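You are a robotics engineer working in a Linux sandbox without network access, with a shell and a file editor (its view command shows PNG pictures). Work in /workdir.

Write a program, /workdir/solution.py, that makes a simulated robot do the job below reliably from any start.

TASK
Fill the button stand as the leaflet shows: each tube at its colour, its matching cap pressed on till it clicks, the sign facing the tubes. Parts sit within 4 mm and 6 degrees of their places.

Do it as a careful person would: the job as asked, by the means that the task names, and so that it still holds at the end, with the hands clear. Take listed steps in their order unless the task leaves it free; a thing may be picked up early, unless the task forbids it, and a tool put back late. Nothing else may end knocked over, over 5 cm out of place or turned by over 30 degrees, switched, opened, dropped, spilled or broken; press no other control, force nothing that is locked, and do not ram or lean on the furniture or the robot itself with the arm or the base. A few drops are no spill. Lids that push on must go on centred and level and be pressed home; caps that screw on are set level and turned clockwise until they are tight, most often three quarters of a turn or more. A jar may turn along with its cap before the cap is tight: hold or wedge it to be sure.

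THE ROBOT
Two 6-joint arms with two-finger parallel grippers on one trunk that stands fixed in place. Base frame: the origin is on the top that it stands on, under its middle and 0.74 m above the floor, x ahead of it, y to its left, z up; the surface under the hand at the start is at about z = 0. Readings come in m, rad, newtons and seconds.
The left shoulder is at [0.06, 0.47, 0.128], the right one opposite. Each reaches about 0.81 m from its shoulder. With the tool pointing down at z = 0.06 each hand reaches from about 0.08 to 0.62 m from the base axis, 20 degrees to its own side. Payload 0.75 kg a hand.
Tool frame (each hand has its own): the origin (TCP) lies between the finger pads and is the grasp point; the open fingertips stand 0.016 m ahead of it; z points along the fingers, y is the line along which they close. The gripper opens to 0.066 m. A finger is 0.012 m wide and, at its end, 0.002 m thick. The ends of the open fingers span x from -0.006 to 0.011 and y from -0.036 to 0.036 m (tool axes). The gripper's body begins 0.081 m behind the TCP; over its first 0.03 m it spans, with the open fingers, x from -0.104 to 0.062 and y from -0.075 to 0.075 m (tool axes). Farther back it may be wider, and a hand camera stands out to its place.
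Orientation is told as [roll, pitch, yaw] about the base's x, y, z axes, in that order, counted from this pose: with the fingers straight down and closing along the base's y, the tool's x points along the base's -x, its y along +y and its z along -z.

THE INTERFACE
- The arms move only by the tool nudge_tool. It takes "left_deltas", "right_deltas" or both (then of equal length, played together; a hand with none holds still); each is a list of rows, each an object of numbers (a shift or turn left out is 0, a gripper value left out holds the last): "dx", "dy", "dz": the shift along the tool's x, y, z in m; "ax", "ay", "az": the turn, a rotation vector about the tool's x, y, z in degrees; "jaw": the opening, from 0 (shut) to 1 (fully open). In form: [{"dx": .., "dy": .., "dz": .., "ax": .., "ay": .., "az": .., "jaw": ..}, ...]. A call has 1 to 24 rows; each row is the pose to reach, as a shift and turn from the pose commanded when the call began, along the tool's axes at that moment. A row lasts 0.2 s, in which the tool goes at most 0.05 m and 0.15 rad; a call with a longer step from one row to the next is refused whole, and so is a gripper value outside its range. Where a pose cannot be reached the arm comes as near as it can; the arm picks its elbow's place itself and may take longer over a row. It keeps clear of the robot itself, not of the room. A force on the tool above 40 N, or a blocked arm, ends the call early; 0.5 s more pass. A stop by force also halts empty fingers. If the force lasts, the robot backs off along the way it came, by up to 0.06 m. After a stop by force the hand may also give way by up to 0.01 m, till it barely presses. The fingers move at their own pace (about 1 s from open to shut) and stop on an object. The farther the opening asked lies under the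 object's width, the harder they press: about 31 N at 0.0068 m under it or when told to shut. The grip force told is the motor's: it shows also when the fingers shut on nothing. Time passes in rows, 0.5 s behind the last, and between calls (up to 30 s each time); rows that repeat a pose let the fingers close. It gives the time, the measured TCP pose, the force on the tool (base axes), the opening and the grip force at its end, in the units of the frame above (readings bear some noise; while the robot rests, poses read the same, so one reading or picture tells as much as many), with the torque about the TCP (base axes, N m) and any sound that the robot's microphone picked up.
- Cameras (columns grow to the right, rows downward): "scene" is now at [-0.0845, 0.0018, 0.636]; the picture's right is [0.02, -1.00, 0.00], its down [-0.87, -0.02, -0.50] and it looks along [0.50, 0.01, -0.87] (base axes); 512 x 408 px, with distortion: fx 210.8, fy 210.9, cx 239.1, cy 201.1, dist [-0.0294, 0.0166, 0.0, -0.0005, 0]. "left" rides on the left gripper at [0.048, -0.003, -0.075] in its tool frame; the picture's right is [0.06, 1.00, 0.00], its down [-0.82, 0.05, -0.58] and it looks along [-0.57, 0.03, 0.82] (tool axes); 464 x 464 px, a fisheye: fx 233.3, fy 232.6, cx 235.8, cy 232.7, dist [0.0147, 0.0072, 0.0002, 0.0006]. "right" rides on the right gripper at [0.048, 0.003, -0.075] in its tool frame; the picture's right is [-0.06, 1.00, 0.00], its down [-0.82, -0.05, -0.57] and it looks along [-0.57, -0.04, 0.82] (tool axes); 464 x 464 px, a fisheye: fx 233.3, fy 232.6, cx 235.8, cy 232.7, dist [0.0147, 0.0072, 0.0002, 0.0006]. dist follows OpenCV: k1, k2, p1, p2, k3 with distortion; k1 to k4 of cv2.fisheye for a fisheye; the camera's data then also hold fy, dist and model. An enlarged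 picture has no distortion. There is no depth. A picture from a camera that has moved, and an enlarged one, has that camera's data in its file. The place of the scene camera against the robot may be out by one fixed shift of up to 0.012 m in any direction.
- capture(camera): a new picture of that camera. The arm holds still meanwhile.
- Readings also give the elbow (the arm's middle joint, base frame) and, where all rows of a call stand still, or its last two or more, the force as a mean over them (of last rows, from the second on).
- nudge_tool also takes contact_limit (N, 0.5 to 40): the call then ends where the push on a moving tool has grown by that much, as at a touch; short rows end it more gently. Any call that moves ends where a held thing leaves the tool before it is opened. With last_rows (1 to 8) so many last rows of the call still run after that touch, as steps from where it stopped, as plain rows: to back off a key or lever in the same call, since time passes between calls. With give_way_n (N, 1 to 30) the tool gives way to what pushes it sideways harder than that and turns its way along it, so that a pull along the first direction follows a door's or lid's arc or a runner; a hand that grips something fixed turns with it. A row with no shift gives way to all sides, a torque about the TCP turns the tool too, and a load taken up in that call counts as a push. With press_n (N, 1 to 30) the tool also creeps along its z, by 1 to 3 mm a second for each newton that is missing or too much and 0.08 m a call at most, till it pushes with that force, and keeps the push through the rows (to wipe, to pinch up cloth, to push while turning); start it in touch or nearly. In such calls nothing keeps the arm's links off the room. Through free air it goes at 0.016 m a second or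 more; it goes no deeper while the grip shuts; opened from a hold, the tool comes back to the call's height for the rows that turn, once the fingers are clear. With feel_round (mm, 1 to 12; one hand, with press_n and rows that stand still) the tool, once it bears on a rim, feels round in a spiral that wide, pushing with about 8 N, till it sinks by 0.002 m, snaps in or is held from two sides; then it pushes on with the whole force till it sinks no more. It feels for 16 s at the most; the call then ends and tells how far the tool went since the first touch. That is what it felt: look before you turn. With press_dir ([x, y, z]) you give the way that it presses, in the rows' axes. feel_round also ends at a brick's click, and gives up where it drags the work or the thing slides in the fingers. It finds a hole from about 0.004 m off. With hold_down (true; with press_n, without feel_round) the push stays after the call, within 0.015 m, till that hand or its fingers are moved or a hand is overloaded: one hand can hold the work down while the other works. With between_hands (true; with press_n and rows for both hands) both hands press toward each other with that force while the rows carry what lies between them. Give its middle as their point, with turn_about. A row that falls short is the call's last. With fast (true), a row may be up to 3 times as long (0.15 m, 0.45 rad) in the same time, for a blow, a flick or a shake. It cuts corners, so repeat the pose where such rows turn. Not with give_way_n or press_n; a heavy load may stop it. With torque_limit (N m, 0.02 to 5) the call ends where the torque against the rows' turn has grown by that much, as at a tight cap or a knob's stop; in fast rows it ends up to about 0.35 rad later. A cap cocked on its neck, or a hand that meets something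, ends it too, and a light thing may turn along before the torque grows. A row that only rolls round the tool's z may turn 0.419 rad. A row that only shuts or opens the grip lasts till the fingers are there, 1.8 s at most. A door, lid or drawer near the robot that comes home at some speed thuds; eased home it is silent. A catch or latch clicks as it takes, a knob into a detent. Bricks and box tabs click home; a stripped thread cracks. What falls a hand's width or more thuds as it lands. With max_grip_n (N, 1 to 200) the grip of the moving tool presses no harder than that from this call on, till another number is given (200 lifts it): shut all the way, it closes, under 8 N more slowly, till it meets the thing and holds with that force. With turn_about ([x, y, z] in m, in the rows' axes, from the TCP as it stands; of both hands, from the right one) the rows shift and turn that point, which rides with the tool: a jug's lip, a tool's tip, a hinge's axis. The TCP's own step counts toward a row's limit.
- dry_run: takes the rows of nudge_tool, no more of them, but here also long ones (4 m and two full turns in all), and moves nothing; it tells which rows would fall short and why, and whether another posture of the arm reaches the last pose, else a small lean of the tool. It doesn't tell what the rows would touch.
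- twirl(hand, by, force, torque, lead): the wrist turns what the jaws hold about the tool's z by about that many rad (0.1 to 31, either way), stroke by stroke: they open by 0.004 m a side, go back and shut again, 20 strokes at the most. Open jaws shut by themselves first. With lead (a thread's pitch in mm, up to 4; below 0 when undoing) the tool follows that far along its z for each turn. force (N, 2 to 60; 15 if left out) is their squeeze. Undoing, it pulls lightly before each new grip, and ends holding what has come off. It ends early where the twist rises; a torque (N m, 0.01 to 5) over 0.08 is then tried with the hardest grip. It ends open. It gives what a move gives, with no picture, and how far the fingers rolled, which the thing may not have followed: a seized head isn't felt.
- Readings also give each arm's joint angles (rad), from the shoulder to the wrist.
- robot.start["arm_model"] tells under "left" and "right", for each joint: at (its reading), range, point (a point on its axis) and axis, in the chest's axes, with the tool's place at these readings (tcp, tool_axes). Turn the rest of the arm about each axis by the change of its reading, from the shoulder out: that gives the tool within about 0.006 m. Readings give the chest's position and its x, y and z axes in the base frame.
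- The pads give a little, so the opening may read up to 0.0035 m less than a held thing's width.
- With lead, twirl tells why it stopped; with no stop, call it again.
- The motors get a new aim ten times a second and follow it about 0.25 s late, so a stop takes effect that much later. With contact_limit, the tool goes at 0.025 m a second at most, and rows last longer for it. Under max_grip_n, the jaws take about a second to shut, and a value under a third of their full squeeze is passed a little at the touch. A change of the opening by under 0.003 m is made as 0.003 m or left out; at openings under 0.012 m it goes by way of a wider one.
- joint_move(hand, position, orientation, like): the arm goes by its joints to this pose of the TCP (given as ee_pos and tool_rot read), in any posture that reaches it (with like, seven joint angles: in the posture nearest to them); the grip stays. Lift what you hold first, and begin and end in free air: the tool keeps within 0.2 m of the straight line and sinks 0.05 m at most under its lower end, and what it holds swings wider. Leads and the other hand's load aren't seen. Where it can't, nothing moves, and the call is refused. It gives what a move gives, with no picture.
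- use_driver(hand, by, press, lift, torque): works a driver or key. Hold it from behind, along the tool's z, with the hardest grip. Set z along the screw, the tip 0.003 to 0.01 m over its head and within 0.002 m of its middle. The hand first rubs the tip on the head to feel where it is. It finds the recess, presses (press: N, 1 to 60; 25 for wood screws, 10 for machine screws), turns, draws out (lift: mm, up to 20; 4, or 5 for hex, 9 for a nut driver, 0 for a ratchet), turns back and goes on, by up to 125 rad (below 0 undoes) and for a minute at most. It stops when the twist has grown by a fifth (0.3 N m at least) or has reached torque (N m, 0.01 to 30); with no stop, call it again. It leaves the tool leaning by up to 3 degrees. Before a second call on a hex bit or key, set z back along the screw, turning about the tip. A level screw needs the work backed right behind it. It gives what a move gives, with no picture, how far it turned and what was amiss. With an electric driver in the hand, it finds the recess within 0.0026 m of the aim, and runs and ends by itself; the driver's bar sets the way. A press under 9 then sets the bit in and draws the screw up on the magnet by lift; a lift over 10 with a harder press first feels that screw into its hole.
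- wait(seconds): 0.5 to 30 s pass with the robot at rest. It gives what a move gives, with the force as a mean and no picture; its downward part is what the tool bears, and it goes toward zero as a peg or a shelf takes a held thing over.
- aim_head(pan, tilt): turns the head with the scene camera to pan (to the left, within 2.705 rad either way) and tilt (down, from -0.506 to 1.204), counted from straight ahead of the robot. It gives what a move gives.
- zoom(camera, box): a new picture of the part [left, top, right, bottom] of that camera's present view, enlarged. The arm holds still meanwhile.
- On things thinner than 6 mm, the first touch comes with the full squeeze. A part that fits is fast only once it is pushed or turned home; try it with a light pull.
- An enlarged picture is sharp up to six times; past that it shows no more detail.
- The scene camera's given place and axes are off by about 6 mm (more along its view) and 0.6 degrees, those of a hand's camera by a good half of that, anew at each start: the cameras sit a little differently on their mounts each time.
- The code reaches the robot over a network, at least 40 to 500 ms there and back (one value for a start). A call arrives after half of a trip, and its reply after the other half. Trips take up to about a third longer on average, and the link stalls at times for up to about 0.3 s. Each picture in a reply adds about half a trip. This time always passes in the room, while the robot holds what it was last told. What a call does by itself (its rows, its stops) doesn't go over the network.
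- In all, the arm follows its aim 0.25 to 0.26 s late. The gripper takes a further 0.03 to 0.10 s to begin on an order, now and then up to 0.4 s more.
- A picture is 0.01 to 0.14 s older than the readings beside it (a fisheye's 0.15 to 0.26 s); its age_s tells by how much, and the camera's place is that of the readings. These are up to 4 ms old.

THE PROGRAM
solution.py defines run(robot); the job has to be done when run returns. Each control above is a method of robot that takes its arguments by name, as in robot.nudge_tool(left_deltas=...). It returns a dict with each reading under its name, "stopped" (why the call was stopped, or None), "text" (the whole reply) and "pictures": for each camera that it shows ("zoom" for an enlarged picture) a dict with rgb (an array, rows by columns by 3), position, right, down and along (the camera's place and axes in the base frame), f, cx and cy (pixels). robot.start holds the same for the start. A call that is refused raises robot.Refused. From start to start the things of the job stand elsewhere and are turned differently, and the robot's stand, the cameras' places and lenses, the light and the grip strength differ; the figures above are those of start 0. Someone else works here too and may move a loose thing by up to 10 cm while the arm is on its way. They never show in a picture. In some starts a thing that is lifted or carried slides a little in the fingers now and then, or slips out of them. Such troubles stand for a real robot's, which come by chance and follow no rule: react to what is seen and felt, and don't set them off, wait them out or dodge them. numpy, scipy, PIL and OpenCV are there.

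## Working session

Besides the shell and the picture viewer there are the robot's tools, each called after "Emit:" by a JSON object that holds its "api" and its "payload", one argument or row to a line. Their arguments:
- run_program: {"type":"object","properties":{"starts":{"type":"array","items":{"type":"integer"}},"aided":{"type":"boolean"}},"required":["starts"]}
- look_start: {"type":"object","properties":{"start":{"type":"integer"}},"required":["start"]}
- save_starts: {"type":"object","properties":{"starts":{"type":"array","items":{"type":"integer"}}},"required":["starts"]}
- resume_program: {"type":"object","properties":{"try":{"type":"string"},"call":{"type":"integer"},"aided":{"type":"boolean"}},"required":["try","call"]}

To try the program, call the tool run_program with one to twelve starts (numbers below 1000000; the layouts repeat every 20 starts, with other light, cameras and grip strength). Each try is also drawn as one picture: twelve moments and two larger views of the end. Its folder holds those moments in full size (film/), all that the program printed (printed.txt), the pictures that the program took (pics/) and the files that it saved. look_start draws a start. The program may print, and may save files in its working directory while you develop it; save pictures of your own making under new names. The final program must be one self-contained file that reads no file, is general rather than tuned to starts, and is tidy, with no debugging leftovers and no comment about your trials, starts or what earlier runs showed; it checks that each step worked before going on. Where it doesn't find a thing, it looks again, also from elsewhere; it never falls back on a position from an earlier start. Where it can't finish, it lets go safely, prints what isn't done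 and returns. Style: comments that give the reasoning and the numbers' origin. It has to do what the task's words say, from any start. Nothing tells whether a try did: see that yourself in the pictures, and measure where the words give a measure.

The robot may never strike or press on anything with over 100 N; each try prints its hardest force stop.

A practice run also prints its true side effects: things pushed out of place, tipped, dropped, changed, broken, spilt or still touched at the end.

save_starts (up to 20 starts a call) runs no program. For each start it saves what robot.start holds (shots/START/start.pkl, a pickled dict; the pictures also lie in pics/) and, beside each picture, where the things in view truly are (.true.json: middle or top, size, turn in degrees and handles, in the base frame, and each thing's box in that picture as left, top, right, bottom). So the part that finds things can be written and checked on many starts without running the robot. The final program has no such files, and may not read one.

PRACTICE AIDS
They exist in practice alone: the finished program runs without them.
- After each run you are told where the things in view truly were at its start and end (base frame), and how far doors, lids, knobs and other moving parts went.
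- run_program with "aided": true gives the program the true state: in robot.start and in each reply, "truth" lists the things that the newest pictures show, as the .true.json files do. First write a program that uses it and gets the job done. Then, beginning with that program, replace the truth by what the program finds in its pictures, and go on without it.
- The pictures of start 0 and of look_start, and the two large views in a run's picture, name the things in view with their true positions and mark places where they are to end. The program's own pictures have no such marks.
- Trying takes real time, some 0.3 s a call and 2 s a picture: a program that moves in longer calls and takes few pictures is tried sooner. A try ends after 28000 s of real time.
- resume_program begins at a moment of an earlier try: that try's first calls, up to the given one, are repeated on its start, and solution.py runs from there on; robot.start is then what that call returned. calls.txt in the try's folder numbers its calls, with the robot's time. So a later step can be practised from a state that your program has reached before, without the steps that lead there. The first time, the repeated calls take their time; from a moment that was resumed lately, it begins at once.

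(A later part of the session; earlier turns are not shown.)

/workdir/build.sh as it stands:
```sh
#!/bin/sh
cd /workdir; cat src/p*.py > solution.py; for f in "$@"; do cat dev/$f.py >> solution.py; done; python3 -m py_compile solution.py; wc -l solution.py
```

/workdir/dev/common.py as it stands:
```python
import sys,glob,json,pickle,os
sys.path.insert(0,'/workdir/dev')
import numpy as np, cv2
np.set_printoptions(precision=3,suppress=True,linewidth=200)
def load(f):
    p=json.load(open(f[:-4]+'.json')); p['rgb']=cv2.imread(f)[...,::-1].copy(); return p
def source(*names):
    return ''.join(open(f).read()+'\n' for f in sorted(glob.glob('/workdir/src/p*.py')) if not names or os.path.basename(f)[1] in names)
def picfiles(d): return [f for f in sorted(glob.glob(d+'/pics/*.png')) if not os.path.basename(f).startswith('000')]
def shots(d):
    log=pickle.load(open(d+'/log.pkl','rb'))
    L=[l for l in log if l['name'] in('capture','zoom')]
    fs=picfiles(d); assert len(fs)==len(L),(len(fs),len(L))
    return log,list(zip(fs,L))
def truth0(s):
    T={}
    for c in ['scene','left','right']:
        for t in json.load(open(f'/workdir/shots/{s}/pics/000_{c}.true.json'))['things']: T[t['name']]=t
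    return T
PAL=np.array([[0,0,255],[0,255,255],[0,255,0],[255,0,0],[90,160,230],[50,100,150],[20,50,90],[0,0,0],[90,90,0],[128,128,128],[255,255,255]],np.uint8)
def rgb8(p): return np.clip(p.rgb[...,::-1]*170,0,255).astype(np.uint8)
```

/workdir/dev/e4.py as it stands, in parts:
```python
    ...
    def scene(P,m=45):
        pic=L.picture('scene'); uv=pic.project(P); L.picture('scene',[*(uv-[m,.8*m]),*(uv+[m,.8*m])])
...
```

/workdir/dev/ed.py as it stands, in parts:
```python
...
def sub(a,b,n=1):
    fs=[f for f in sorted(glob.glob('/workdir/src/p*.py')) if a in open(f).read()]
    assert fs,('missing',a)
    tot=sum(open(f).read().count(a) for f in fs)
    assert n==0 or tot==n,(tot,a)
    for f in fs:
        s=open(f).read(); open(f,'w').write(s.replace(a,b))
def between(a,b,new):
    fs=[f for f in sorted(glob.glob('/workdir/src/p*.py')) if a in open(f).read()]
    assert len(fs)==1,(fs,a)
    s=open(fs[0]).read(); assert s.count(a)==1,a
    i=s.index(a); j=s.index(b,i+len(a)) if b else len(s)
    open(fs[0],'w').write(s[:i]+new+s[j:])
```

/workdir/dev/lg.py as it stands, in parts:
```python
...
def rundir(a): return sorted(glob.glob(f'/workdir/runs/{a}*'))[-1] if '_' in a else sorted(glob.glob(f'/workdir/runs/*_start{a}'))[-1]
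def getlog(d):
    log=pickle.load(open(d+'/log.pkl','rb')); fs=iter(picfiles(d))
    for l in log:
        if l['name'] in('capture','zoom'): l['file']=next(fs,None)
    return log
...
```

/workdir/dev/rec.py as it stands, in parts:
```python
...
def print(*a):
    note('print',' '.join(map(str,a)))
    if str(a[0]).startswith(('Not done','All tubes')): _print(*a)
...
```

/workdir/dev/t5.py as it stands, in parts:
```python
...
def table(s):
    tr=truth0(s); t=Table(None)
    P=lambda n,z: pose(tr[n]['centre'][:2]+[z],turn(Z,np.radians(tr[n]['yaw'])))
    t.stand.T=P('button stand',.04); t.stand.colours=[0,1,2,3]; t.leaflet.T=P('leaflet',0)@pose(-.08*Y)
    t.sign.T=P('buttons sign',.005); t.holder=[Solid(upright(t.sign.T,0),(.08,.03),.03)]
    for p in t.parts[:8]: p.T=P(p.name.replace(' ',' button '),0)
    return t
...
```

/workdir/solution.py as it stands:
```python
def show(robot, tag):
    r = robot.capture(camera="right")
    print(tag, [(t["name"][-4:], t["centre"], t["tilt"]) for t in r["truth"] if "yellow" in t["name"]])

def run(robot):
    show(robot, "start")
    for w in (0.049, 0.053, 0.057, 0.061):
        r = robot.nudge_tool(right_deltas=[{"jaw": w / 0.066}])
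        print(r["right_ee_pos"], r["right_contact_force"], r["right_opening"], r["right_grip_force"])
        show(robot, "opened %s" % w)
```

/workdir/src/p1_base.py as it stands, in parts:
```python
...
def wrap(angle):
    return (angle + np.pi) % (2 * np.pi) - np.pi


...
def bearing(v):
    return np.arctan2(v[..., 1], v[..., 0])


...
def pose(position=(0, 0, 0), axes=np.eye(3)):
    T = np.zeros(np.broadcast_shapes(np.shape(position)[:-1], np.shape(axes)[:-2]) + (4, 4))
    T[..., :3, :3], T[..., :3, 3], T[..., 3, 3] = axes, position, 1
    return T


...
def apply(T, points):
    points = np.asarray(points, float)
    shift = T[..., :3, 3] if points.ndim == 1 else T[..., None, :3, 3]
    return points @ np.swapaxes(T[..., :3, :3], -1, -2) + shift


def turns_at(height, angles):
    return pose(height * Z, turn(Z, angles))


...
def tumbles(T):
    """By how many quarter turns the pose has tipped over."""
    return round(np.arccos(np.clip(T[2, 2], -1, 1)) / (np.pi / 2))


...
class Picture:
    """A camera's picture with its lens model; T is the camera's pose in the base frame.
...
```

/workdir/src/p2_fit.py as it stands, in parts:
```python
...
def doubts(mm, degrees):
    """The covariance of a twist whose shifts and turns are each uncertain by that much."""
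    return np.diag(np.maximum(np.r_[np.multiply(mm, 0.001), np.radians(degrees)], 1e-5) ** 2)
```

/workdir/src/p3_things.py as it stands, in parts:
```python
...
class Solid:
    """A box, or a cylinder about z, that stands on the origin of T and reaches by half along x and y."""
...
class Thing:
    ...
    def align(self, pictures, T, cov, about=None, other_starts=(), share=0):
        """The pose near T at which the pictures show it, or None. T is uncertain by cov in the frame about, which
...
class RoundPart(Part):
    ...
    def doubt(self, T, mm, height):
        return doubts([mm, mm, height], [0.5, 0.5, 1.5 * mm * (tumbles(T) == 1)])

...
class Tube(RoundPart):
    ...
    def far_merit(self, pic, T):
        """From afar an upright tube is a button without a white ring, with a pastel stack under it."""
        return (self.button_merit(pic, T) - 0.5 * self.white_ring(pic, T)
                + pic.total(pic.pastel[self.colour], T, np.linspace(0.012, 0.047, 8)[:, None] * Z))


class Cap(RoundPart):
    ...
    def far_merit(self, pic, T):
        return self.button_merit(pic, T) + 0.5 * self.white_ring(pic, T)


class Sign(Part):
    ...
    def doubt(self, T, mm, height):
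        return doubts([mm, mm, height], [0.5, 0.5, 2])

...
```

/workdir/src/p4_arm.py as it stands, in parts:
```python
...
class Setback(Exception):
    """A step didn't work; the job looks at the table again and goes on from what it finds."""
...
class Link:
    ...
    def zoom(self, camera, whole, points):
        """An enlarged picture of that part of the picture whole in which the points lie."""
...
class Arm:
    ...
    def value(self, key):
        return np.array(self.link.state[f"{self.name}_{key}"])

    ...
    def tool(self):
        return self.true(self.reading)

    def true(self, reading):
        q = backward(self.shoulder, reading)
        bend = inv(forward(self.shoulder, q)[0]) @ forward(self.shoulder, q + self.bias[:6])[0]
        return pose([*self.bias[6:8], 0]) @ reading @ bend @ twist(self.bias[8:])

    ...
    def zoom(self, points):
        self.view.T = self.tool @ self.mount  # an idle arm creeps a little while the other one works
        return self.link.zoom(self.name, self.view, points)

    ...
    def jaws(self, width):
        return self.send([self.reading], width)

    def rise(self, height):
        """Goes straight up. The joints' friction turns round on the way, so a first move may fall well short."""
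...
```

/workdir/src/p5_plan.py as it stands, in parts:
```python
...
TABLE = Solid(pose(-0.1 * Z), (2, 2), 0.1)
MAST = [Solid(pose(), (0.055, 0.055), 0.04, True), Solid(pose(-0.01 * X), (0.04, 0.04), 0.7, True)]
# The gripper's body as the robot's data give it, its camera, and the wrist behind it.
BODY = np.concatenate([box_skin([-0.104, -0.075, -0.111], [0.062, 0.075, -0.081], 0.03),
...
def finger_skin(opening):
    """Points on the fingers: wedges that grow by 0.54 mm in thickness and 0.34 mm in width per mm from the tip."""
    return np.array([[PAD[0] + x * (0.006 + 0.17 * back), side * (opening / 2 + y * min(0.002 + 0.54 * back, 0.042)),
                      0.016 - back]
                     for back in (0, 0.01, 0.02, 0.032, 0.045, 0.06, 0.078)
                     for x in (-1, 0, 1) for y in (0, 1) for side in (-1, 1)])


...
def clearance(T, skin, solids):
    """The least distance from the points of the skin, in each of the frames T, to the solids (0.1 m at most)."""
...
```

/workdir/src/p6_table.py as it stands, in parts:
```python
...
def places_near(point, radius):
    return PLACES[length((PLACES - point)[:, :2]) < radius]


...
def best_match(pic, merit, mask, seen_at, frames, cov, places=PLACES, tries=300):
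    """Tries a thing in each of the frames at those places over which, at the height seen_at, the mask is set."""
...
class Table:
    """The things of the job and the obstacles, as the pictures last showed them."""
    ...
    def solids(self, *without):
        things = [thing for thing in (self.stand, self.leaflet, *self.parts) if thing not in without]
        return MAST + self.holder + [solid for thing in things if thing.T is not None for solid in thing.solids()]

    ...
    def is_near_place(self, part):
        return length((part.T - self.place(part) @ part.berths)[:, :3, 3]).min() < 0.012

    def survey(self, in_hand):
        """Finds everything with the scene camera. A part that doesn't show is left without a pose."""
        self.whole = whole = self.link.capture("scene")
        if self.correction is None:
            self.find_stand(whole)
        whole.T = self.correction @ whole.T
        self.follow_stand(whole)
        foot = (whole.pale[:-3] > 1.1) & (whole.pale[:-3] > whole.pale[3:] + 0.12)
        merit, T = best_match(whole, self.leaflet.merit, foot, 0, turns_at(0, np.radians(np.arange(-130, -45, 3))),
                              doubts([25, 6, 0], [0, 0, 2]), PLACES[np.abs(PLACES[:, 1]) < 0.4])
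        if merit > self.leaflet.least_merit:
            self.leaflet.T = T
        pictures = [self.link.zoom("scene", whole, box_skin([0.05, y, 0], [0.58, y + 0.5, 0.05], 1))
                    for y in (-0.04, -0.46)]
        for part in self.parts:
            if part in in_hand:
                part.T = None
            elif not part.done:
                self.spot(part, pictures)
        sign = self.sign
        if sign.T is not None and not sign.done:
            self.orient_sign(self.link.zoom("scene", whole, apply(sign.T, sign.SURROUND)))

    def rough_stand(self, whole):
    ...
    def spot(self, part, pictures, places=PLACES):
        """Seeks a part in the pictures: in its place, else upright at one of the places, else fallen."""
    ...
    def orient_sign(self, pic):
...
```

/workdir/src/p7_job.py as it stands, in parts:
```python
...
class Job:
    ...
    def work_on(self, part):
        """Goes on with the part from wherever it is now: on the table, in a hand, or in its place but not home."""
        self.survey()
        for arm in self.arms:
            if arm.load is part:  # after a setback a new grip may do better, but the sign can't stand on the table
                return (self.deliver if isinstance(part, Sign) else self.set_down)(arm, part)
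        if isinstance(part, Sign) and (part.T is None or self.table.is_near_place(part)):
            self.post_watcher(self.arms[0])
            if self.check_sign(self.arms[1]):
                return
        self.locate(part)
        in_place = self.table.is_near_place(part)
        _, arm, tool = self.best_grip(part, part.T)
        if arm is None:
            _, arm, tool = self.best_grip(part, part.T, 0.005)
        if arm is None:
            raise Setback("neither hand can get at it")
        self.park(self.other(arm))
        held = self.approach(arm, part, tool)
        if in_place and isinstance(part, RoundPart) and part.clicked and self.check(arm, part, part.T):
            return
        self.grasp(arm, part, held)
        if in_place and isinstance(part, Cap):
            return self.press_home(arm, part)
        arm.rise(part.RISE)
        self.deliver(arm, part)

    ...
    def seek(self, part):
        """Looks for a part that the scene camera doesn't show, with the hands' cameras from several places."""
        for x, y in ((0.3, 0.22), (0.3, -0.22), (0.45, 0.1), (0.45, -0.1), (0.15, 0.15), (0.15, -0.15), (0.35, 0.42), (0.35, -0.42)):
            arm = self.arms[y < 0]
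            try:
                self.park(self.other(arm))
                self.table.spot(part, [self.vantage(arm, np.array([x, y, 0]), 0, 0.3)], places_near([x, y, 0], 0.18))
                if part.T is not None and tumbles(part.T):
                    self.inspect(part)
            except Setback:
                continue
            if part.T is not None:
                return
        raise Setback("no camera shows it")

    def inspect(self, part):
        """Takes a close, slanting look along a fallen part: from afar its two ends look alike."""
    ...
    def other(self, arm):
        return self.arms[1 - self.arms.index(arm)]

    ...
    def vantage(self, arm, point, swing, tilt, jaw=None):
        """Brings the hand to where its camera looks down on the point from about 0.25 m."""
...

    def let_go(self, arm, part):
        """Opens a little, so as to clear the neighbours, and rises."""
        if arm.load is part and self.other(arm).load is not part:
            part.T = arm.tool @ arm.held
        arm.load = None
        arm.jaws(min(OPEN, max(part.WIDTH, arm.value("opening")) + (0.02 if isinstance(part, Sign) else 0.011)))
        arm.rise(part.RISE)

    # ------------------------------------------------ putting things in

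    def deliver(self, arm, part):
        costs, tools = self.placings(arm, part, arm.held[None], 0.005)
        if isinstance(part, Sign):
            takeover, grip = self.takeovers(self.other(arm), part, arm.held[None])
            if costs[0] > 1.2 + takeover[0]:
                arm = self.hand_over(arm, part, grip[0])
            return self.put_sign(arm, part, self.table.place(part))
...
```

```bash
cd /workdir/dev; python3 - <<'E'
from lg import *
log=getlog(rundir('027_start132'))
for n in (372,373,388,405):
    l=log[n-1]; print(n,[x for x in l['text'].split('\n') if not x.startswith(('left','chest','clock','head','right_contact','right_wrist','right_op','right_gr'))]); print(np.round(l['arms']['right']['tool'],3))
E
python3 lg.py 027_start131 322-350 'sign' | grep -v 'settle nudg' | cut -c1-260
```

```text
372 ['right_ee_pos: [0.1686, -0.3488, 0.0548]', 'right_tool_rot: [0.058, -0.187, -1.291]', 'right_joint angles: [1.054, -0.415, 0.0, 2.611, -0.201, 1.044, 2.449]', 'right_elbow: [0.0272, -0.5279, 0.4272]', "right hand out of reach, approached as far as the arm can: row 3 (row 3: the arm would meet the robot's body; short by 0.006 m and 0.0 rad)", "right joints allow a turn about the tool's z of: [0.524, 0.0]"]
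[[-0.256  0.965  0.055  0.164]
 [ 0.948  0.262 -0.18  -0.354]
 [-0.188  0.005 -0.982  0.054]
 [ 0.     0.     0.     1.   ]]
373 ['right_ee_pos: [0.1686, -0.3489, 0.0547]', 'right_tool_rot: [0.058, -0.187, -1.291]', 'right_joint angles: [1.054, -0.415, 0.0, 2.613, -0.201, 1.042, 2.449]', 'right_elbow: [0.0272, -0.5279, 0.4272]', "right hand out of reach, approached as far as the arm can: row 2 (row 2: the arm would meet the robot's body; short by 0.006 m and 0.0 rad)", "right joints allow a turn about the tool's z of: [0.524, 0.0]"]
[[-0.256  0.965  0.055  0.164]
 [ 0.948  0.262 -0.18  -0.354]
 [-0.188  0.005 -0.982  0.054]
 [ 0.     0.     0.     1.   ]]
388 ['right_ee_pos: [0.1678, -0.3531, 0.0563]', 'right_tool_rot: [0.012, -0.136, -3.12]', 'right_joint angles: [0.726, -0.41, 0.0, 2.594, 0.089, 1.072, -2.485]', 'right_elbow: [0.0111, -0.5131, 0.427]', "right hand out of reach, approached as far as the arm can: row 2 (row 2: the arm would meet the robot's body; short by 0.004 m and 0.0 rad)", "right joints allow a turn about the tool's z of: [0.0, -0.524]"]
[[ 0.982  0.007 -0.188  0.163]
 [ 0.006 -1.    -0.005 -0.353]
 [-0.188  0.003 -0.982  0.058]
 [ 0.     0.     0.     1.   ]]
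405 ['right_ee_pos: [0.1699, -0.3482, 0.0198]', 'right_tool_rot: [-0.024, -0.108, 0.814]', 'right_joint angles: [0.876, -0.445, 0.0, 2.773, -0.049, 0.709, 0.099]', 'right_elbow: [0.0121, -0.5279, 0.4239]', "right joints allow a turn about the tool's z of: [0.349, -0.524]"]
[[-0.705 -0.708  0.046  0.166]
 [-0.706  0.707  0.052 -0.351]
 [-0.069  0.004 -0.998  0.019]
 [ 0.     0.     0.     1.   ]]
322 deliver>put_sign nudg r n24 p[346.0 -84.9 196.0] F[-0.6 -1.7 -1.8] o3.1 <butign [355 -72 125] t12>
323 deliver>put_sign nudg r n8 p[343.7 -83.0 193.2] F[0.3 0.6 -0.2] o3.1 <butign [354 -71 123] t12>
324 deliver>put_sign>sight capt r | stand [-0.3 -0.6 -0.2][-0.0 0.0 -0.1] 59/0.36 | stand [-0.3 -0.6 -0.2][-0.0 0.0 -0.1] 59/0.36 <butign [354 -71 123] t12>
325 r>put_sign>sight>outside_views zoom s | sign [0.1 1.9 0.5][0.3 0.3 -0.6] 144/0.29 | sign [0.3 0.8 1.0][-0.4 0.2 0.2] 155/0.31 | sign [0.7 1.7 -2.0][-0.0 -10.9 1.3] 20/0.04 | sign [0.7 0.1 -1.8][-0.1 -3.9 2.0] 35/0.07 | sign [0.3 0.6 1.0][0.6 0.3 0.2] 138/0
326 r>put_sign>sight>outside_views zoom l | sign [0.1 1.9 0.5][0.3 0.3 -0.6] 144/0.29 | sign [0.3 0.8 1.0][-0.4 0.2 0.2] 155/0.31 | sign [0.7 1.7 -2.0][-0.0 -10.9 1.3] 20/0.04 | sign [0.7 0.1 -1.8][-0.1 -3.9 2.0] 35/0.07 | sign [0.3 0.6 1.0][0.6 0.3 0.2] 138/0
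327 deliver>put_sign>work_into nudg r n14 p[344.1 -84.2 195.1] F[-1.9 -1.2 -1.5] o3.1 <butign [352 -78 123] t7>
328 deliver>put_sign>work_into nudg r n5 p[343.7 -84.2 189.9] F[-0.5 -0.3 0.1] o3.1 <butign [352 -77 118] t8>
329 deliver>put_sign>sight capt r | stand [-0.2 -0.4 -0.3][-0.0 0.0 -0.1] 63/0.36 | stand [-0.2 -0.4 -0.3][-0.0 0.0 -0.1] 63/0.36 <butign [352 -77 118] t8>
330 r>put_sign>sight>outside_views zoom s | sign [0.9 1.9 1.3][0.5 -3.7 -0.5] 179/0.42 | sign [0.9 1.9 1.2][0.5 -3.7 -0.4] 183/0.43 | sign [1.4 0.7 0.3][-0.9 -13.2 1.7] 28/0.06 | sign [0.9 2.2 0.3][0.4 -3.9 -0.2] 162/0.38 | sign [0.9 1.9 1.3][0.5 -3.7 -0.4] 18
331 r>put_sign>sight>outside_views zoom l | sign [0.9 1.9 1.3][0.5 -3.7 -0.5] 179/0.42 | sign [0.9 1.9 1.2][0.5 -3.7 -0.4] 183/0.43 | sign [1.4 0.7 0.3][-0.9 -13.2 1.7] 28/0.06 | sign [0.9 2.2 0.3][0.4 -3.9 -0.2] 162/0.38 | sign [0.9 1.9 1.3][0.5 -3.7 -0.4] 18
332 deliver>put_sign nudg r n18 p[347.7 -69.2 168.6] F[-1.2 -0.8 1.1] o3.1 <butign [354 -70 97] t2>
333 deliver>put_sign>sight capt r | stand [0.4 0.6 1.4][-0.1 -0.0 0.4] 83/0.47 | stand [0.4 0.6 1.4][-0.1 -0.0 0.4] 83/0.47 <butign [354 -70 97] t2>
334 r>put_sign>sight>outside_views zoom s | sign [0.7 1.8 -3.0][0.4 -4.3 -0.3] 130/0.35 | sign [0.6 1.9 -0.9][0.5 -3.8 -0.3] 131/0.36 | sign [0.6 -0.0 0.5][0.5 -4.1 1.4] 82/0.23 | sign [0.6 0.7 -1.3][0.3 -4.1 0.6] 87/0.24 | sign [0.7 1.8 -3.0][0.4 -4.3 -0.3] 1
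335 r>put_sign>sight>outside_views zoom l | sign [0.7 1.8 -3.0][0.4 -4.3 -0.3] 130/0.35 | sign [0.6 1.9 -0.9][0.5 -3.8 -0.3] 131/0.36 | sign [0.6 -0.0 0.5][0.5 -4.1 1.4] 82/0.23 | sign [0.6 0.7 -1.3][0.3 -4.1 0.6] 87/0.24 | sign [0.7 1.8 -3.0][0.4 -4.3 -0.3] 1
336 survey>park>travel nudg l n15 p[278.9 438.3 265.8] F[-0.9 0.2 -1.1] o66.1 <butign [354 -70 97] t2>
337 survey>park>travel nudg r n8 p[347.1 -71.3 208.0] F[-3.2 -3.8 -2.8] o3.1 <butign [354 -72 138] t2>
338 survey>park>travel nudg r n18 p[294.8 -436.1 266.1] F[2.7 0.6 0.7] o3.1 <butign [304 -436 189] t3>
339 survey>survey capt s <butign [304 -436 189] t3>
340 survey>survey zoom s | stand [-0.0 -0.0 0.4][-0.0 0.0 -0.0] 265/1.00 <butign [304 -436 189] t3>
341 survey>survey zoom s <butign [304 -436 189] t3>
342 survey>survey zoom s <butign [304 -436 189] t3>
343 _sign>post_watcher>park>travel nudg l n15 p[287.8 316.1 313.6] F[1.3 -0.3 0.3] o66.1 <butign [303 -436 189] t3>
344 deliver>put_sign>post_watcher capt l <butign [303 -436 189] t3>
345 deliver>put_sign>post_watcher zoom l | stand [-2.2 -0.6 0.3][0.4 -0.7 0.6] 222/0.76 <butign [303 -436 189] t3>
346 deliver>put_sign>travel nudg r n19 p[350.9 -68.5 210.6] F[-2.7 -3.6 -2.8] o3.1 <butign [359 -68 134] t4>
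347 deliver>put_sign>sight capt r | stand [0.1 -0.2 -0.3][0.0 0.1 0.2] 95/0.47 | stand [0.1 -0.2 -0.3][0.1 0.1 0.2] 95/0.47 <butign [359 -68 134] t4>
348 r>put_sign>sight>outside_views zoom s | sign [0.9 4.7 3.2][0.6 -4.5 -0.1] 145/0.31 | sign [1.7 4.2 1.7][0.3 -4.9 -0.1] 142/0.30 | sign [1.2 -0.4 3.0][0.3 -7.8 0.4] 17/0.04 | sign [1.1 0.1 1.2][0.0 -4.9 0.3] 70/0.15 | sign [1.0 0.7 0.5][-1.3 -4.6 0.3] 73/0.
349 r>put_sign>sight>outside_views zoom l | sign [0.9 4.7 3.2][0.6 -4.5 -0.1] 145/0.31 | sign [1.7 4.2 1.7][0.3 -4.9 -0.1] 142/0.30 | sign [1.2 -0.4 3.0][0.3 -7.8 0.4] 17/0.04 | sign [1.1 0.1 1.2][0.0 -4.9 0.3] 70/0.15 | sign [1.0 0.7 0.5][-1.3 -4.6 0.3] 73/0.
```

```bash
cd /workdir/dev; python3 dr.py 027_start131 334,335,330,331 1.5 2>&1 | tail -3; python3 lg.py 027_start131 350-390 'sign' | grep -v 'settle nudg' | sed 's/| sign.*\(||\|<\)/\1/' | cut -c1-200
```

```text
354 deliver>put_sign>hover>sight capt r | stand [0.6 0.7 1.1][-0.1 -0.1 -0.0] 77/0.40 | stand [0.6 0.6 0.9][-0.1 -0.0 0.0] 87/0.45 <butign [354 -69 137] t11>
355 sign>hover>sight>outside_views zoom s <butign [354 -69 137] t11>
356 sign>hover>sight>outside_views zoom l <butign [354 -69 137] t11>
357 deliver>put_sign nudg r n24 p[346.3 -83.4 199.9] F[0.6 0.7 -0.2] o3.1 <butign [356 -71 124] t12>
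358 deliver>put_sign nudg r n8 p[344.2 -82.6 195.5] F[-0.2 0.1 -1.6] o3.1 <butign [354 -71 120] t11>
359 deliver>put_sign>sight capt r | stand [-0.1 0.0 0.2][-0.1 -0.1 -0.1] 79/0.44 | stand [-0.1 0.0 0.2][-0.1 -0.1 -0.1] 79/0.44 <butign [354 -71 120] t11>
360 r>put_sign>sight>outside_views zoom s <butign [354 -71 120] t11>
361 r>put_sign>sight>outside_views zoom l <butign [354 -71 120] t11>
362 deliver>put_sign>work_into nudg r n14 p[343.8 -82.2 197.2] F[-1.8 -2.3 -1.1] o3.1 <butign [353 -77 121] t7>
363 deliver>put_sign>work_into nudg r n5 p[344.0 -83.1 192.9] F[-1.7 -0.9 -0.7] o3.1 <butign [353 -77 117] t8>
364 deliver>put_sign>sight capt r | stand [0.2 -0.1 0.5][0.0 0.0 0.1] 101/0.48 | stand [0.2 -0.1 0.5][0.0 0.0 0.2] 102/0.49 <butign [353 -77 117] t8>
365 r>put_sign>sight>outside_views zoom s <butign [353 -77 117] t8>
366 r>put_sign>sight>outside_views zoom l <butign [353 -77 117] t8>
367 deliver>put_sign nudg r n18 p[347.6 -68.1 172.3] F[-1.4 -1.8 1.4] o3.1 <butign [354 -70 97] t2>
368 deliver>put_sign>sight capt r | stand [0.2 0.2 0.4][-0.1 0.1 0.3] 117/0.57 | stand [0.2 0.2 0.4][-0.1 0.1 0.3] 117/0.57 <butign [354 -70 97] t2>
369 r>put_sign>sight>outside_views zoom s <butign [354 -70 97] t2>
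370 r>put_sign>sight>outside_views zoom l <butign [354 -70 97] t2>
371 deliver>put_sign nudg r n7 p[348.2 -63.0 169.5] F[-3.0 -2.1 5.0] o3.1 <butign [355 -68 94] t0>
372 deliver>put_sign>sight capt r | stand [-0.2 -0.1 0.2][0.1 0.0 -0.1] 113/0.55 | stand [-0.2 -0.1 0.2][0.1 0.0 -0.1] 113/0.55 <butign [355 -68 94] t0>
373 r>put_sign>sight>outside_views zoom s <butign [355 -68 94] t0>
374 r>put_sign>sight>outside_views zoom l <butign [355 -68 94] t0>
375 deliver>put_sign nudg r n2 p[348.8 -62.9 169.4] F[0.2 -0.9 8.8] o3.1 contact=5 <butign [355 -68 94] t0>
376 deliver>put_sign nudg r n2 p[350.4 -62.9 169.2] F[0.5 -0.5 11.7] o3.1 contact=5 <butign [356 -68 94] t0>
377 deliver>put_sign>let_go>jaws nudg r n1 p[350.2 -61.1 164.0] F[-0.4 -0.2 0.9] o24.1 <butign [355 -68 94] t0>
378 deliver>put_sign>let_go nudg r n8 p[349.2 -62.2 205.0] F[-4.0 -4.7 -2.1] o24.1 <butign [355 -68 94] t0>
379 deliver>put_sign>park>travel nudg r n21 p[279.8 -441.1 266.6] F[2.0 1.6 2.1] o66.1 <butign [355 -68 94] t0>
380 _sign>check_sign>outside_views zoom s <butign [355 -68 94] t0>
381 _sign>check_sign>outside_views zoom l <butign [355 -68 94] t0>
382 park>travel nudg l n15 p[277.0 441.1 268.6] F[-2.2 0.2 -1.3] o66.1 || All tubes, caps and the sign are in place. <butign [355 -68 94] t0>
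```

View /workdir/view/a.png

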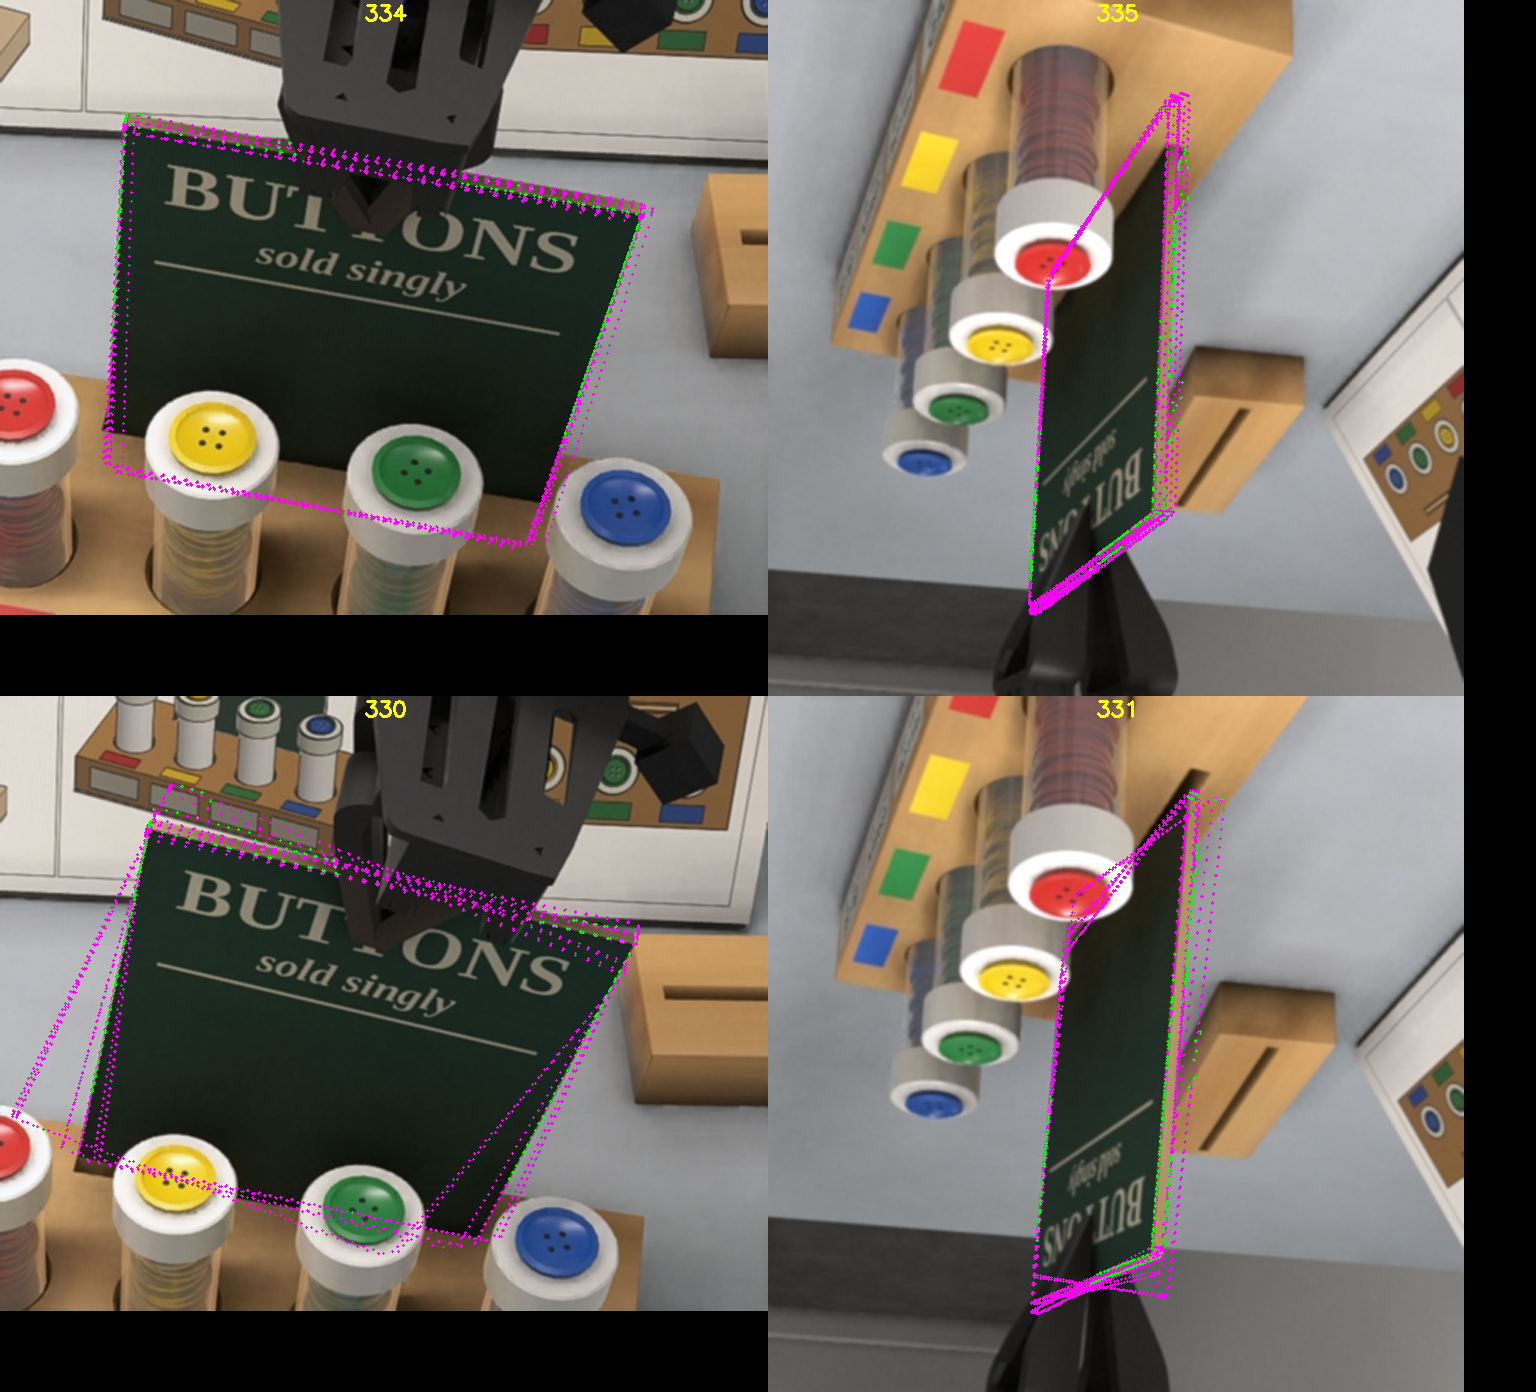

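```bash
cd /workdir; cp -r src old/src_h; cd dev; cat common.py; cat ed.py; python3 - <<'E'
import glob,json,numpy as np,collections
M=collections.defaultdict(list)
for f in glob.glob('/workdir/shots/*/pics/*scene.true.json')+glob.glob('/workdir/shots/*/*scene.true.json'):
    d=json.load(open(f)); d=d if isinstance(d,list) else d.get('things',d)
    for t in d:
        k=t['name'].split()[-1]
        if k in('tube','cap','sign','stand'): M[k].append(t['centre'][:2])
for k,v in M.items(): v=np.array(v); print(k,len(v),v.min(0),v.max(0))
E
```

```text
import sys,glob,json,pickle,os
sys.path.insert(0,'/workdir/dev')
import numpy as np, cv2
np.set_printoptions(precision=3,suppress=True,linewidth=200)
def load(f):
    p=json.load(open(f[:-4]+'.json')); p['rgb']=cv2.imread(f)[...,::-1].copy(); return p
def source(*names):
    return ''.join(open(f).read()+'\n' for f in sorted(glob.glob('/workdir/src/p*.py')) if not names or os.path.basename(f)[1] in names)
def picfiles(d): return [f for f in sorted(glob.glob(d+'/pics/*.png')) if not os.path.basename(f).startswith('000')]
def shots(d):
    log=pickle.load(open(d+'/log.pkl','rb'))
    L=[l for l in log if l['name'] in('capture','zoom')]
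    fs=picfiles(d); assert len(fs)==len(L),(len(fs),len(L))
    return log,list(zip(fs,L))
def truth0(s):
    T={}
    for c in ['scene','left','right']:
        for t in json.load(open(f'/workdir/shots/{s}/pics/000_{c}.true.json'))['things']: T[t['name']]=t
    return T
PAL=np.array([[0,0,255],[0,255,255],[0,255,0],[255,0,0],[90,160,230],[50,100,150],[20,50,90],[0,0,0],[90,90,0],[128,128,128],[255,255,255]],np.uint8)
def rgb8(p): return np.clip(p.rgb[...,::-1]*170,0,255).astype(np.uint8)
import glob
def sub(a,b,n=1):
    fs=[f for f in sorted(glob.glob('/workdir/src/p*.py')) if a in open(f).read()]
    assert fs,('missing',a)
    tot=sum(open(f).read().count(a) for f in fs)
    assert n==0 or tot==n,(tot,a)
    for f in fs:
        s=open(f).read(); open(f,'w').write(s.replace(a,b))
def between(a,b,new):
    fs=[f for f in sorted(glob.glob('/workdir/src/p*.py')) if a in open(f).read()]
    assert len(fs)==1,(fs,a)
    s=open(fs[0]).read(); assert s.count(a)==1,a
    i=s.index(a); j=s.index(b,i+len(a)) if b else len(s)
    open(fs[0],'w').write(s[:i]+new+s[j:])
stand 40 [ 0.211 -0.107] [0.417 0.08 ]
tube 160 [0.073 0.012] [0.491 0.395]
sign 40 [ 0.346 -0.364] [ 0.573 -0.11 ]
cap 160 [ 0.058 -0.377] [ 0.436 -0.014]
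```

```bash
cd /workdir/dev; python3 - <<'E'
from ed import *
between('''    def let_go(self, arm, part):''','''    # ------------------------------------------------ putting things in''','''    def let_go(self, arm, part):
        """Opens as wide as the neighbours allow, for a cap can cling to a finger that has pressed it, and rises."""
        if arm.load is part and self.other(arm).load is not part:
            part.T = arm.tool @ arm.held
        arm.load = None
        widths = np.minimum(OPEN, max(part.WIDTH, arm.value("opening")) + part.GAPE * np.linspace(0.5, 1, 7))
        solids = self.table.solids(part)
        arm.jaws(max((w for w in widths if clearance(arm.tool[None], finger_skin(w), solids)[0] > 0.004), default=widths[0]))
        arm.rise(part.RISE)

''')
sub('''        in_place = self.table.is_near_place(part)
''','''        in_place = self.table.is_near_place(part)
        if isinstance(part, Cap) and part.clicked:  # it is fast on its tube
            self.table.tubes[part.colour].done = in_place
            if not in_place:
                raise Setback("it has left the stand along with its tube")
''')
sub('''                self.table.spot(part, [self.vantage(arm, np.array([x, y, 0]), 0, 0.3)], places_near([x, y, 0], 0.18))
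                if part.T is not None and tumbles(part.T):
                    self.inspect(part)
''','''                pic = self.vantage(arm, np.array([x, y, 0]), 0, 0.3)
                self.table.spot(part, [pic], places_near([x, y, 0], 0.18))
                if part.T is not None and tumbles(part.T):
                    self.inspect(part)
                elif part.T is not None:  # behind the fingers it is easily misjudged, so its edges have to fit too
                    part.T = part.align([pic], part.T, part.doubt(part.T, 6, 1), share=0.3)
''')
sub('''            elif not part.done:
                self.spot(part, pictures)
''','''            elif not part.done:  # the sign is tall enough to stand out of the enlarged pictures
                self.spot(part, [whole] if part is self.sign else pictures)
''')
sub('''MAST = [Solid(pose(), (0.055, 0.055), 0.04, True), Solid(pose(-0.01 * X), (0.04, 0.04), 0.7, True)]
''','''# The head's mast with its foot, and the posts that the shoulders sit on.
TRUNK = [Solid(pose(), (0.055, 0.055), 0.04, True), Solid(pose(-0.01 * X), (0.04, 0.04), 0.7, True),
         *(Solid(pose([0.06, y, 0]), (0.055, 0.055), 0.17, True) for y in (-0.47, 0.47))]
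''')
sub('return MAST + self.holder','return TRUNK + self.holder')
E
cat > w1.py <<'E'
from lg import *
import time
class L0:
    pass
bad=0;n=0
for d in sorted(glob.glob('/workdir/runs/02[4-7]_*')):
    try: log=getlog(d)
    except Exception as e: print(d,e); continue
    caps=[l for l in log if l['name']=='capture' and l['kw']['camera']=='scene' and l.get('file')]
    out=[]
    for l in (caps[1],caps[len(caps)//2],caps[-1]):
        tr={t['name']:t for t in l['truth'] or []}
        if 'buttons sign' not in tr or l['stand'] is None or any(a['load']=='sign' for a in l['arms'].values()): continue
        z=log[l['n']]
        whole=Picture(load(l['file']))
        fit=[x[1] for x in z['notes'] if x[0]=='fit']
        if not fit: continue
        whole.T=fit[0]['cam']
        T=Table(None); T.stand.T=l['stand']; T.stand.colours=[0,1,2,3]
        t=tr.get('leaflet')
        foot = (whole.pale[:-3] > 1.1) & (whole.pale[:-3] > whole.pale[3:] + 0.12)
        merit, LT = best_match(whole, T.leaflet.merit, foot, 0, turns_at(0, np.radians(np.arange(-130, -45, 3))), doubts([25, 6, 0], [0, 0, 2]), PLACES[np.abs(PLACES[:, 1]) < 0.4])
        if merit>T.leaflet.least_merit: T.leaflet.T=LT
        T.spot(T.sign,[whole]); t=tr['buttons sign']
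        if T.sign.T is None: out.append('None'); continue
        m=T.sign.far_merit(whole,(inv(whole.T)@T.sign.T)[None])[0]
        e=apply(T.sign.T,[0,0,0.08])-t['centre']; y=np.degrees(wrap(bearing(T.sign.T[:3,0])-np.radians(t['yaw'])))
        out.append(f"{f(e[:2],1e3,0)} {y:.0f} m{m:.0f}")
    print(d[-12:],' | '.join(out))
E
timeout 560 python3 w1.py
```

```text
024_start101 [-4 -8] 3 m27 | [-4 -8] 3 m27 | [-12 -4] 2 m28
024_start103 [0 1] 3 m27 | [0 1] 3 m27 | [-1 1] 2 m27
024_start105 [4 27] 9 m27 | [4 27] 9 m27 | [4 28] 8 m27
024_start107 [4 11] 3 m32 | [4 11] 3 m32 | [10 6] 9 m29
024_start111 [-3 -2] 2 m34 | [-3 -2] 2 m34 | [-3 -3] 0 m33
024_start112 [29 2] 7 m27 | [29 2] 7 m27 | [41 -8] -2 m27
024_start113 [1 -3] 2 m29 | [1 -3] 2 m29 | [7 -5] 3 m28
024_start114 [18 -0] -16 m28 | [18 -0] -16 m28 | [28 -7] 1 m27
024_start115 [-3 -1] 6 m27 | [-3 -1] 6 m27 | [-2 -2] 5 m27
024_start116 [26 -11] 2 m26 | [26 -11] 2 m26 | [21 -7] 2 m26
024_start117 [4 -9] -0 m34 | [4 -9] -0 m34 | [4 -8] 1 m34
025_start120 [4 2] 1 m34 | [5 2] 2 m34 | [4 1] 2 m34
025_start121 [5 -5] 5 m28 | [12 -9] 3 m27 | [13 -8] 3 m27
025_start122 [-1 -10] 1 m32 | [0 -10] 2 m32 | [-0 -8] 2 m33
025_start123 [7 -10] 1 m33 | [8 -10] 1 m33 | [8 -10] 1 m33
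025_start124 [9 -3] 5 m24 | [5 0] 4 m25 | [9 -3] 5 m24
025_start125 [5 1] 7 m26 | [5 4] 8 m26 | None
025_start126 [5 12] 0 m33 | [5 12] 1 m33 | [5 13] 1 m33
025_start127 [-17 11] -0 m34 | [-17 11] -0 m34 | [-16 11] 0 m34
025_start128 [6 0] 5 m24 | [20 -7] 4 m24 | [18 -7] 4 m24
025_start129 [-2 5] 1 m33 | [-1 5] 1 m33 | [-3 5] -0 m33
026_start125 [4 1] 9 m26 | [4 1] 7 m27
027_start130 [23 -13] 4 m27 | [21 -11] 4 m27 | [23 -14] 2 m26
027_start131 [-10 -3] 2 m33 | [-10 -3] 2 m32
027_start132 [3 -1] 7 m27 | [8 -5] 1 m27 | [13 -9] -1 m27
027_start133 [0 0] 3 m26 | [4 1] 4 m27 | [4 -1] 4 m26
027_start134 [9 -6] -1 m32 | [9 -6] -3 m33 | [8 -6] -1 m32
027_start135 [6 -6] -1 m27 | [6 -6] -1 m27 | [5 -6] -2 m27
027_start136 [17 -4] 2 m26 | [16 -5] 2 m26 | [16 -4] 2 m26
027_start137 [16 -0] -9 m28 | [16 -0] -9 m28 | [16 -0] -10 m28
027_start138 [13 2] -1 m34 | [11 3] 0 m34 | [14 3] 0 m34
027_start139 [15 5] 2 m30 | [15 4] 3 m30 | [13 7] 2 m30
```

```bash
cd /workdir/dev; python3 - <<'E'
from ed import *
sub('''        for part in self.parts:
            if part in in_hand:
                part.T = None
            elif not part.done:  # the sign is tall enough to stand out of the enlarged pictures
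                self.spot(part, [whole] if part is self.sign else pictures)
        sign = self.sign
        if sign.T is not None and not sign.done:
            self.orient_sign(self.link.zoom("scene", whole, apply(sign.T, sign.SURROUND)))
''','''        for part in self.parts:
            if part in in_hand:
                part.T = None
            elif not part.done:  # the tall sign may reach out of the enlarged pictures
                self.spot(part, [whole, *pictures] if part is self.sign else pictures)
        sign = self.sign
        if sign.T is not None and not sign.done:
            self.orient_sign(self.link.zoom("scene", whole, apply(sign.T, sign.SURROUND)))
''')
E
cat > w1.py <<'E'
from lg import *
import time
E=[]
for d in sorted(glob.glob('/workdir/runs/02[4-7]_*'))[int(sys.argv[1])::2]:
    log=getlog(d)
    caps=[l for l in log if l['name']=='capture' and l['kw']['camera']=='scene' and l.get('file')]
    out=[]
    for l in (caps[len(caps)//2],):
        tr={t['name']:t for t in l['truth'] or []}
        if 'buttons sign' not in tr or l['stand'] is None or any(a['load']=='sign' for a in l['arms'].values()): continue
        z=log[l['n']:l['n']+4]
        if z[3]['name']!='zoom': continue
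        whole=Picture(load(l['file']))
        fit=[x[1] for x in z[0]['notes'] if x[0]=='fit']
        whole.T=fit[0]['cam']
        pics=[Picture(load(k['file']),whole.white) for k in z[1:]]
        for p in pics: p.T=whole.T
        T=Table(None); T.stand.T=l['stand']; T.stand.colours=[0,1,2,3]; S=T.sign
        foot = (whole.pale[:-3] > 1.1) & (whole.pale[:-3] > whole.pale[3:] + 0.12)
        merit, LT = best_match(whole, T.leaflet.merit, foot, 0, turns_at(0, np.radians(np.arange(-130, -45, 3))), doubts([25, 6, 0], [0, 0, 2]), PLACES[np.abs(PLACES[:, 1]) < 0.4])
        if merit>T.leaflet.least_merit: T.leaflet.T=LT
        t=tr['buttons sign']; st=tr['button stand']
        off=np.r_[l['stand'][:2,3]-st['centre'][:2]]
        def err():
            if S.T is None: return 'None'
            e=apply(S.T,[0,0,0.08])[:2]-t['centre'][:2]-off; y=np.degrees(wrap(bearing(S.T[:3,0])-np.radians(t['yaw'])))
            return f"{f(e,1e3,0)} {y:.0f}"
        T.spot(S,pics[:2]); a=err(); T.orient_sign(pics[2]); out.append('A '+a+' > '+err())
        T.spot(S,[whole]); a=err(); T0=S.T; T.orient_sign(pics[2]); out.append('B '+a+' > '+err())
        T.spot(S,[pics[2]],places_near(T0[:3,3],0.06)); a=err(); T.orient_sign(pics[2]); out.append('C '+a+' > '+err())
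    print(d[-12:],' | '.join(out))
E
(timeout 560 python3 w1.py 0 > /tmp/w0.txt 2>&1 &  timeout 560 python3 w1.py 1 > /tmp/w1.txt 2>&1; wait); cat /tmp/w0.txt /tmp/w1.txt
```

```text
024_start101 A [-2 1] 2 > [1 -2] -0 | B [8 -6] 3 > [1 -2] -0 | C [-2 4] 2 > [0 -2] -0
024_start105 A [2 3] -0 > [8 2] 1 | B [11 1] 9 > [8 2] 1 | C [1 4] -1 > [8 2] 1
024_start111 A [-1 -2] 1 > [1 -2] 0 | B [-1 -1] 2 > [1 -2] 0 | C [-1 -3] 1 > [1 -2] 0
024_start113 A [-3 -3] -1 > [-1 -3] -0 | B [1 -3] 2 > [-1 -3] -0 | C [5 -7] 1 > [1 -3] -0
024_start115 A [-2 3] -0 > [3 0] -0 | B [11 -2] 6 > [3 0] -0 | C [-2 -1] -2 > [3 0] -0
024_start117 A [-5 0] 4 > [2 -2] 0 | B [1 -1] -0 > [3 -2] 0 | C [1 -3] 1 > [3 -2] 0
025_start121 A [-3 4] 3 > [-0 -0] -0 | B [8 -7] 3 > [0 -1] -0 | C [-4 5] 2 > [-0 -0] -0
025_start123 A [-5 1] 1 > [-1 -0] 0 | B [-3 -0] 1 > [-1 -0] -0 | C [-6 1] 1 > [-1 -0] 0
025_start125 A [-3 2] 1 > [5 1] 1 | B [8 1] 8 > [6 1] 1 | C [-7 6] -1 > [5 1] 1
025_start127 A [-2 3] -2 > [7 0] 1 | B [0 4] -0 > [7 0] 1 | C [-2 3] -2 > [7 0] 1
025_start129 A [-4 2] 0 > [2 -1] -1 | B [-3 -0] 1 > [2 -1] -1 | C [-4 1] 1 > [2 -1] -1
027_start130 A [3 -4] 4 > [3 1] 0 | B [12 -6] 4 > [3 -0] 0 | C [-2 -3] 4 > [2 1] 0
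027_start132 A [0 -1] -1 > [1 -1] -0 | B [13 -9] 1 > [2 -2] -0 | C [1 -2] -2 > [1 -1] -0
027_start134 A [-4 -1] 3 > [3 -2] -1 | B [-2 -1] -3 > [3 -2] -1 | C [-4 0] 3 > [3 -2] -1
027_start136 A [1 1] -0 > [3 2] 0 | B [16 -8] 2 > [6 0] 0 | C [-4 4] 0 > [2 2] 0
027_start138 
024_start103 A [-6 -0] 1 > [1 -0] 0 | B [9 -3] 3 > [2 -0] 0 | C [-7 -1] 1 > [1 -0] 0
024_start107 A [-4 4] 4 > [6 -0] 0 | B [-3 5] 3 > [6 -0] 0 | C [-9 5] -1 > [6 -0] 0
024_start112 A [2 -1] -1 > [3 -1] 0 | B [5 -1] 7 > [3 -1] 0 | C [-1 -2] -1 > [3 -1] 0
024_start114 A [1 3] 3 > [4 -1] -1 | B [8 2] -16 > [4 -1] -1 | C [-1 3] 2 > [4 -1] -1
024_start116 A [-3 -0] -0 > [-1 -0] -0 | B [15 -10] 2 > [2 -2] -1 | C [-4 3] 1 > [-1 0] -0
025_start120 A [-2 2] -3 > [2 -1] -0 | B [-2 1] 2 > [2 -1] -0 | C [-3 1] -5 > [3 -1] -0
025_start122 A [3 -6] 0 > [2 -1] 1 | B [0 -1] 2 > [2 -1] 1 | C [2 -7] 1 > [2 -1] 1
025_start124 A [-3 2] 2 > [1 1] 1 | B [11 -7] 4 > [5 -1] 1 | C [3 -5] 0 > [3 -0] 1
025_start126 A [-2 1] -0 > [1 -0] -0 | B [-1 2] 1 > [1 -0] -0 | C [-0 -3] -0 > [2 -0] -0
025_start128 A [5 -2] 1 > [3 0] 1 | B [23 -9] 4 > [7 -1] 0 | C [-1 0] 3 > [1 1] 1
026_start125 A [-1 2] 1 > [5 1] 1 | B [8 -2] 7 > [6 1] 1 | C [1 1] -1 > [6 1] 1
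027_start131 A [-1 -3] 1 > [-1 -3] -0 | B [-2 -3] 2 > [-2 -3] -0 | C [-1 -4] 1 > [-1 -3] -0
027_start133 A [5 -3] 3 > [2 -0] 0 | B [12 -2] 4 > [3 -1] 0 | C [-3 1] 3 > [0 0] 1
027_start135 A [0 1] 3 > [4 2] 0 | B [11 1] -1 > [4 2] 0 | C [0 -0] 4 > [4 2] 0
027_start137 A [-2 -1] 6 > [3 -2] 0 | B [10 -2] -9 > [4 -2] 0 | C [0 -1] 1 > [3 -2] 0
027_start139 A [3 0] 4 > [4 0] 1 | B [3 -1] 3 > [4 0] 1 | C [0 2] 4 > [3 1] 1
```

```bash
cd /workdir/dev; python3 - <<'E'
from lg import *
for d in sorted(glob.glob('/workdir/runs/0*')):
    if not os.path.exists(d+'/log.pkl'): continue
    try: log=pickle.load(open(d+'/log.pkl','rb'))
    except Exception: continue
    if not log or 'notes' not in log[0]: continue
    lifts=0; ev=[]; prev=None; first=None
    for l in log:
        ld=[a['load'] for a in l.get('arms',{}).values() if a.get('load')]
        ld=ld[0] if ld else None
        if ld and ld!=prev: lifts+=1; first=first or ld
        prev=ld
        for n in l['notes']:
            if n[0]=='print' and 'left the fingers' in n[1]: ev.append((lifts,n[1].split(':')[0],l['where'][-20:],round(l['state']['clock'])))
    if ev: print(d[-12:],first,lifts,ev)
E
ls /workdir/runs | wc -l
```

```text
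/012_start21 red tube 10 [(3, 'green tube', '', 167)]
/012_start23 red tube 9 [(5, 'red cap', 'deliver>travel', 298)]
/012_start25 red tube 8 [(4, 'blue tube', 'deliver>travel', 208)]
s/016_start8 yellow tube 15 [(8, 'green tube', '', 425), (11, 'yellow cap', 'iver>set_down>travel', 618)]
/017_start12 yellow tube 12 [(10, 'blue cap', 'iver>set_down>travel', 1174)]
/017_start15 green tube 14 [(11, 'green cap', 'deliver>travel', 589)]
/018_start12 yellow tube 15 [(13, 'blue cap', 'iver>set_down>travel', 788)]
/018_start16 blue tube 10 [(2, 'blue tube', 'iver>set_down>travel', 138), (3, 'blue tube', 'iver>set_down>travel', 189)]
/019_start17 yellow tube 13 [(3, 'yellow tube', 'deliver>travel', 163), (4, 'yellow tube', 'deliver>travel', 188)]
021_start110 red tube 12 [(1, 'red tube', 'iver>set_down>travel', 78)]
025_start124 red tube 12 [(3, 'yellow tube', 'deliver>travel', 188)]
025_start126 red tube 12 [(4, 'green tube', 'deliver>travel', 260)]
025_start128 red tube 10 [(2, 'yellow tube', 'deliver>travel', 122)]
026_start125 red tube 11 [(2, 'yellow tube', 'deliver>travel', 157)]
027_start132 red tube 14 [(8, 'green cap', 'deliver>travel', 445)]
027_start135 red tube 10 [(4, 'blue tube', '', 231)]
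123
```

```bash
cd /workdir; ./build.sh rec
```

```text
1895 solution.py
```

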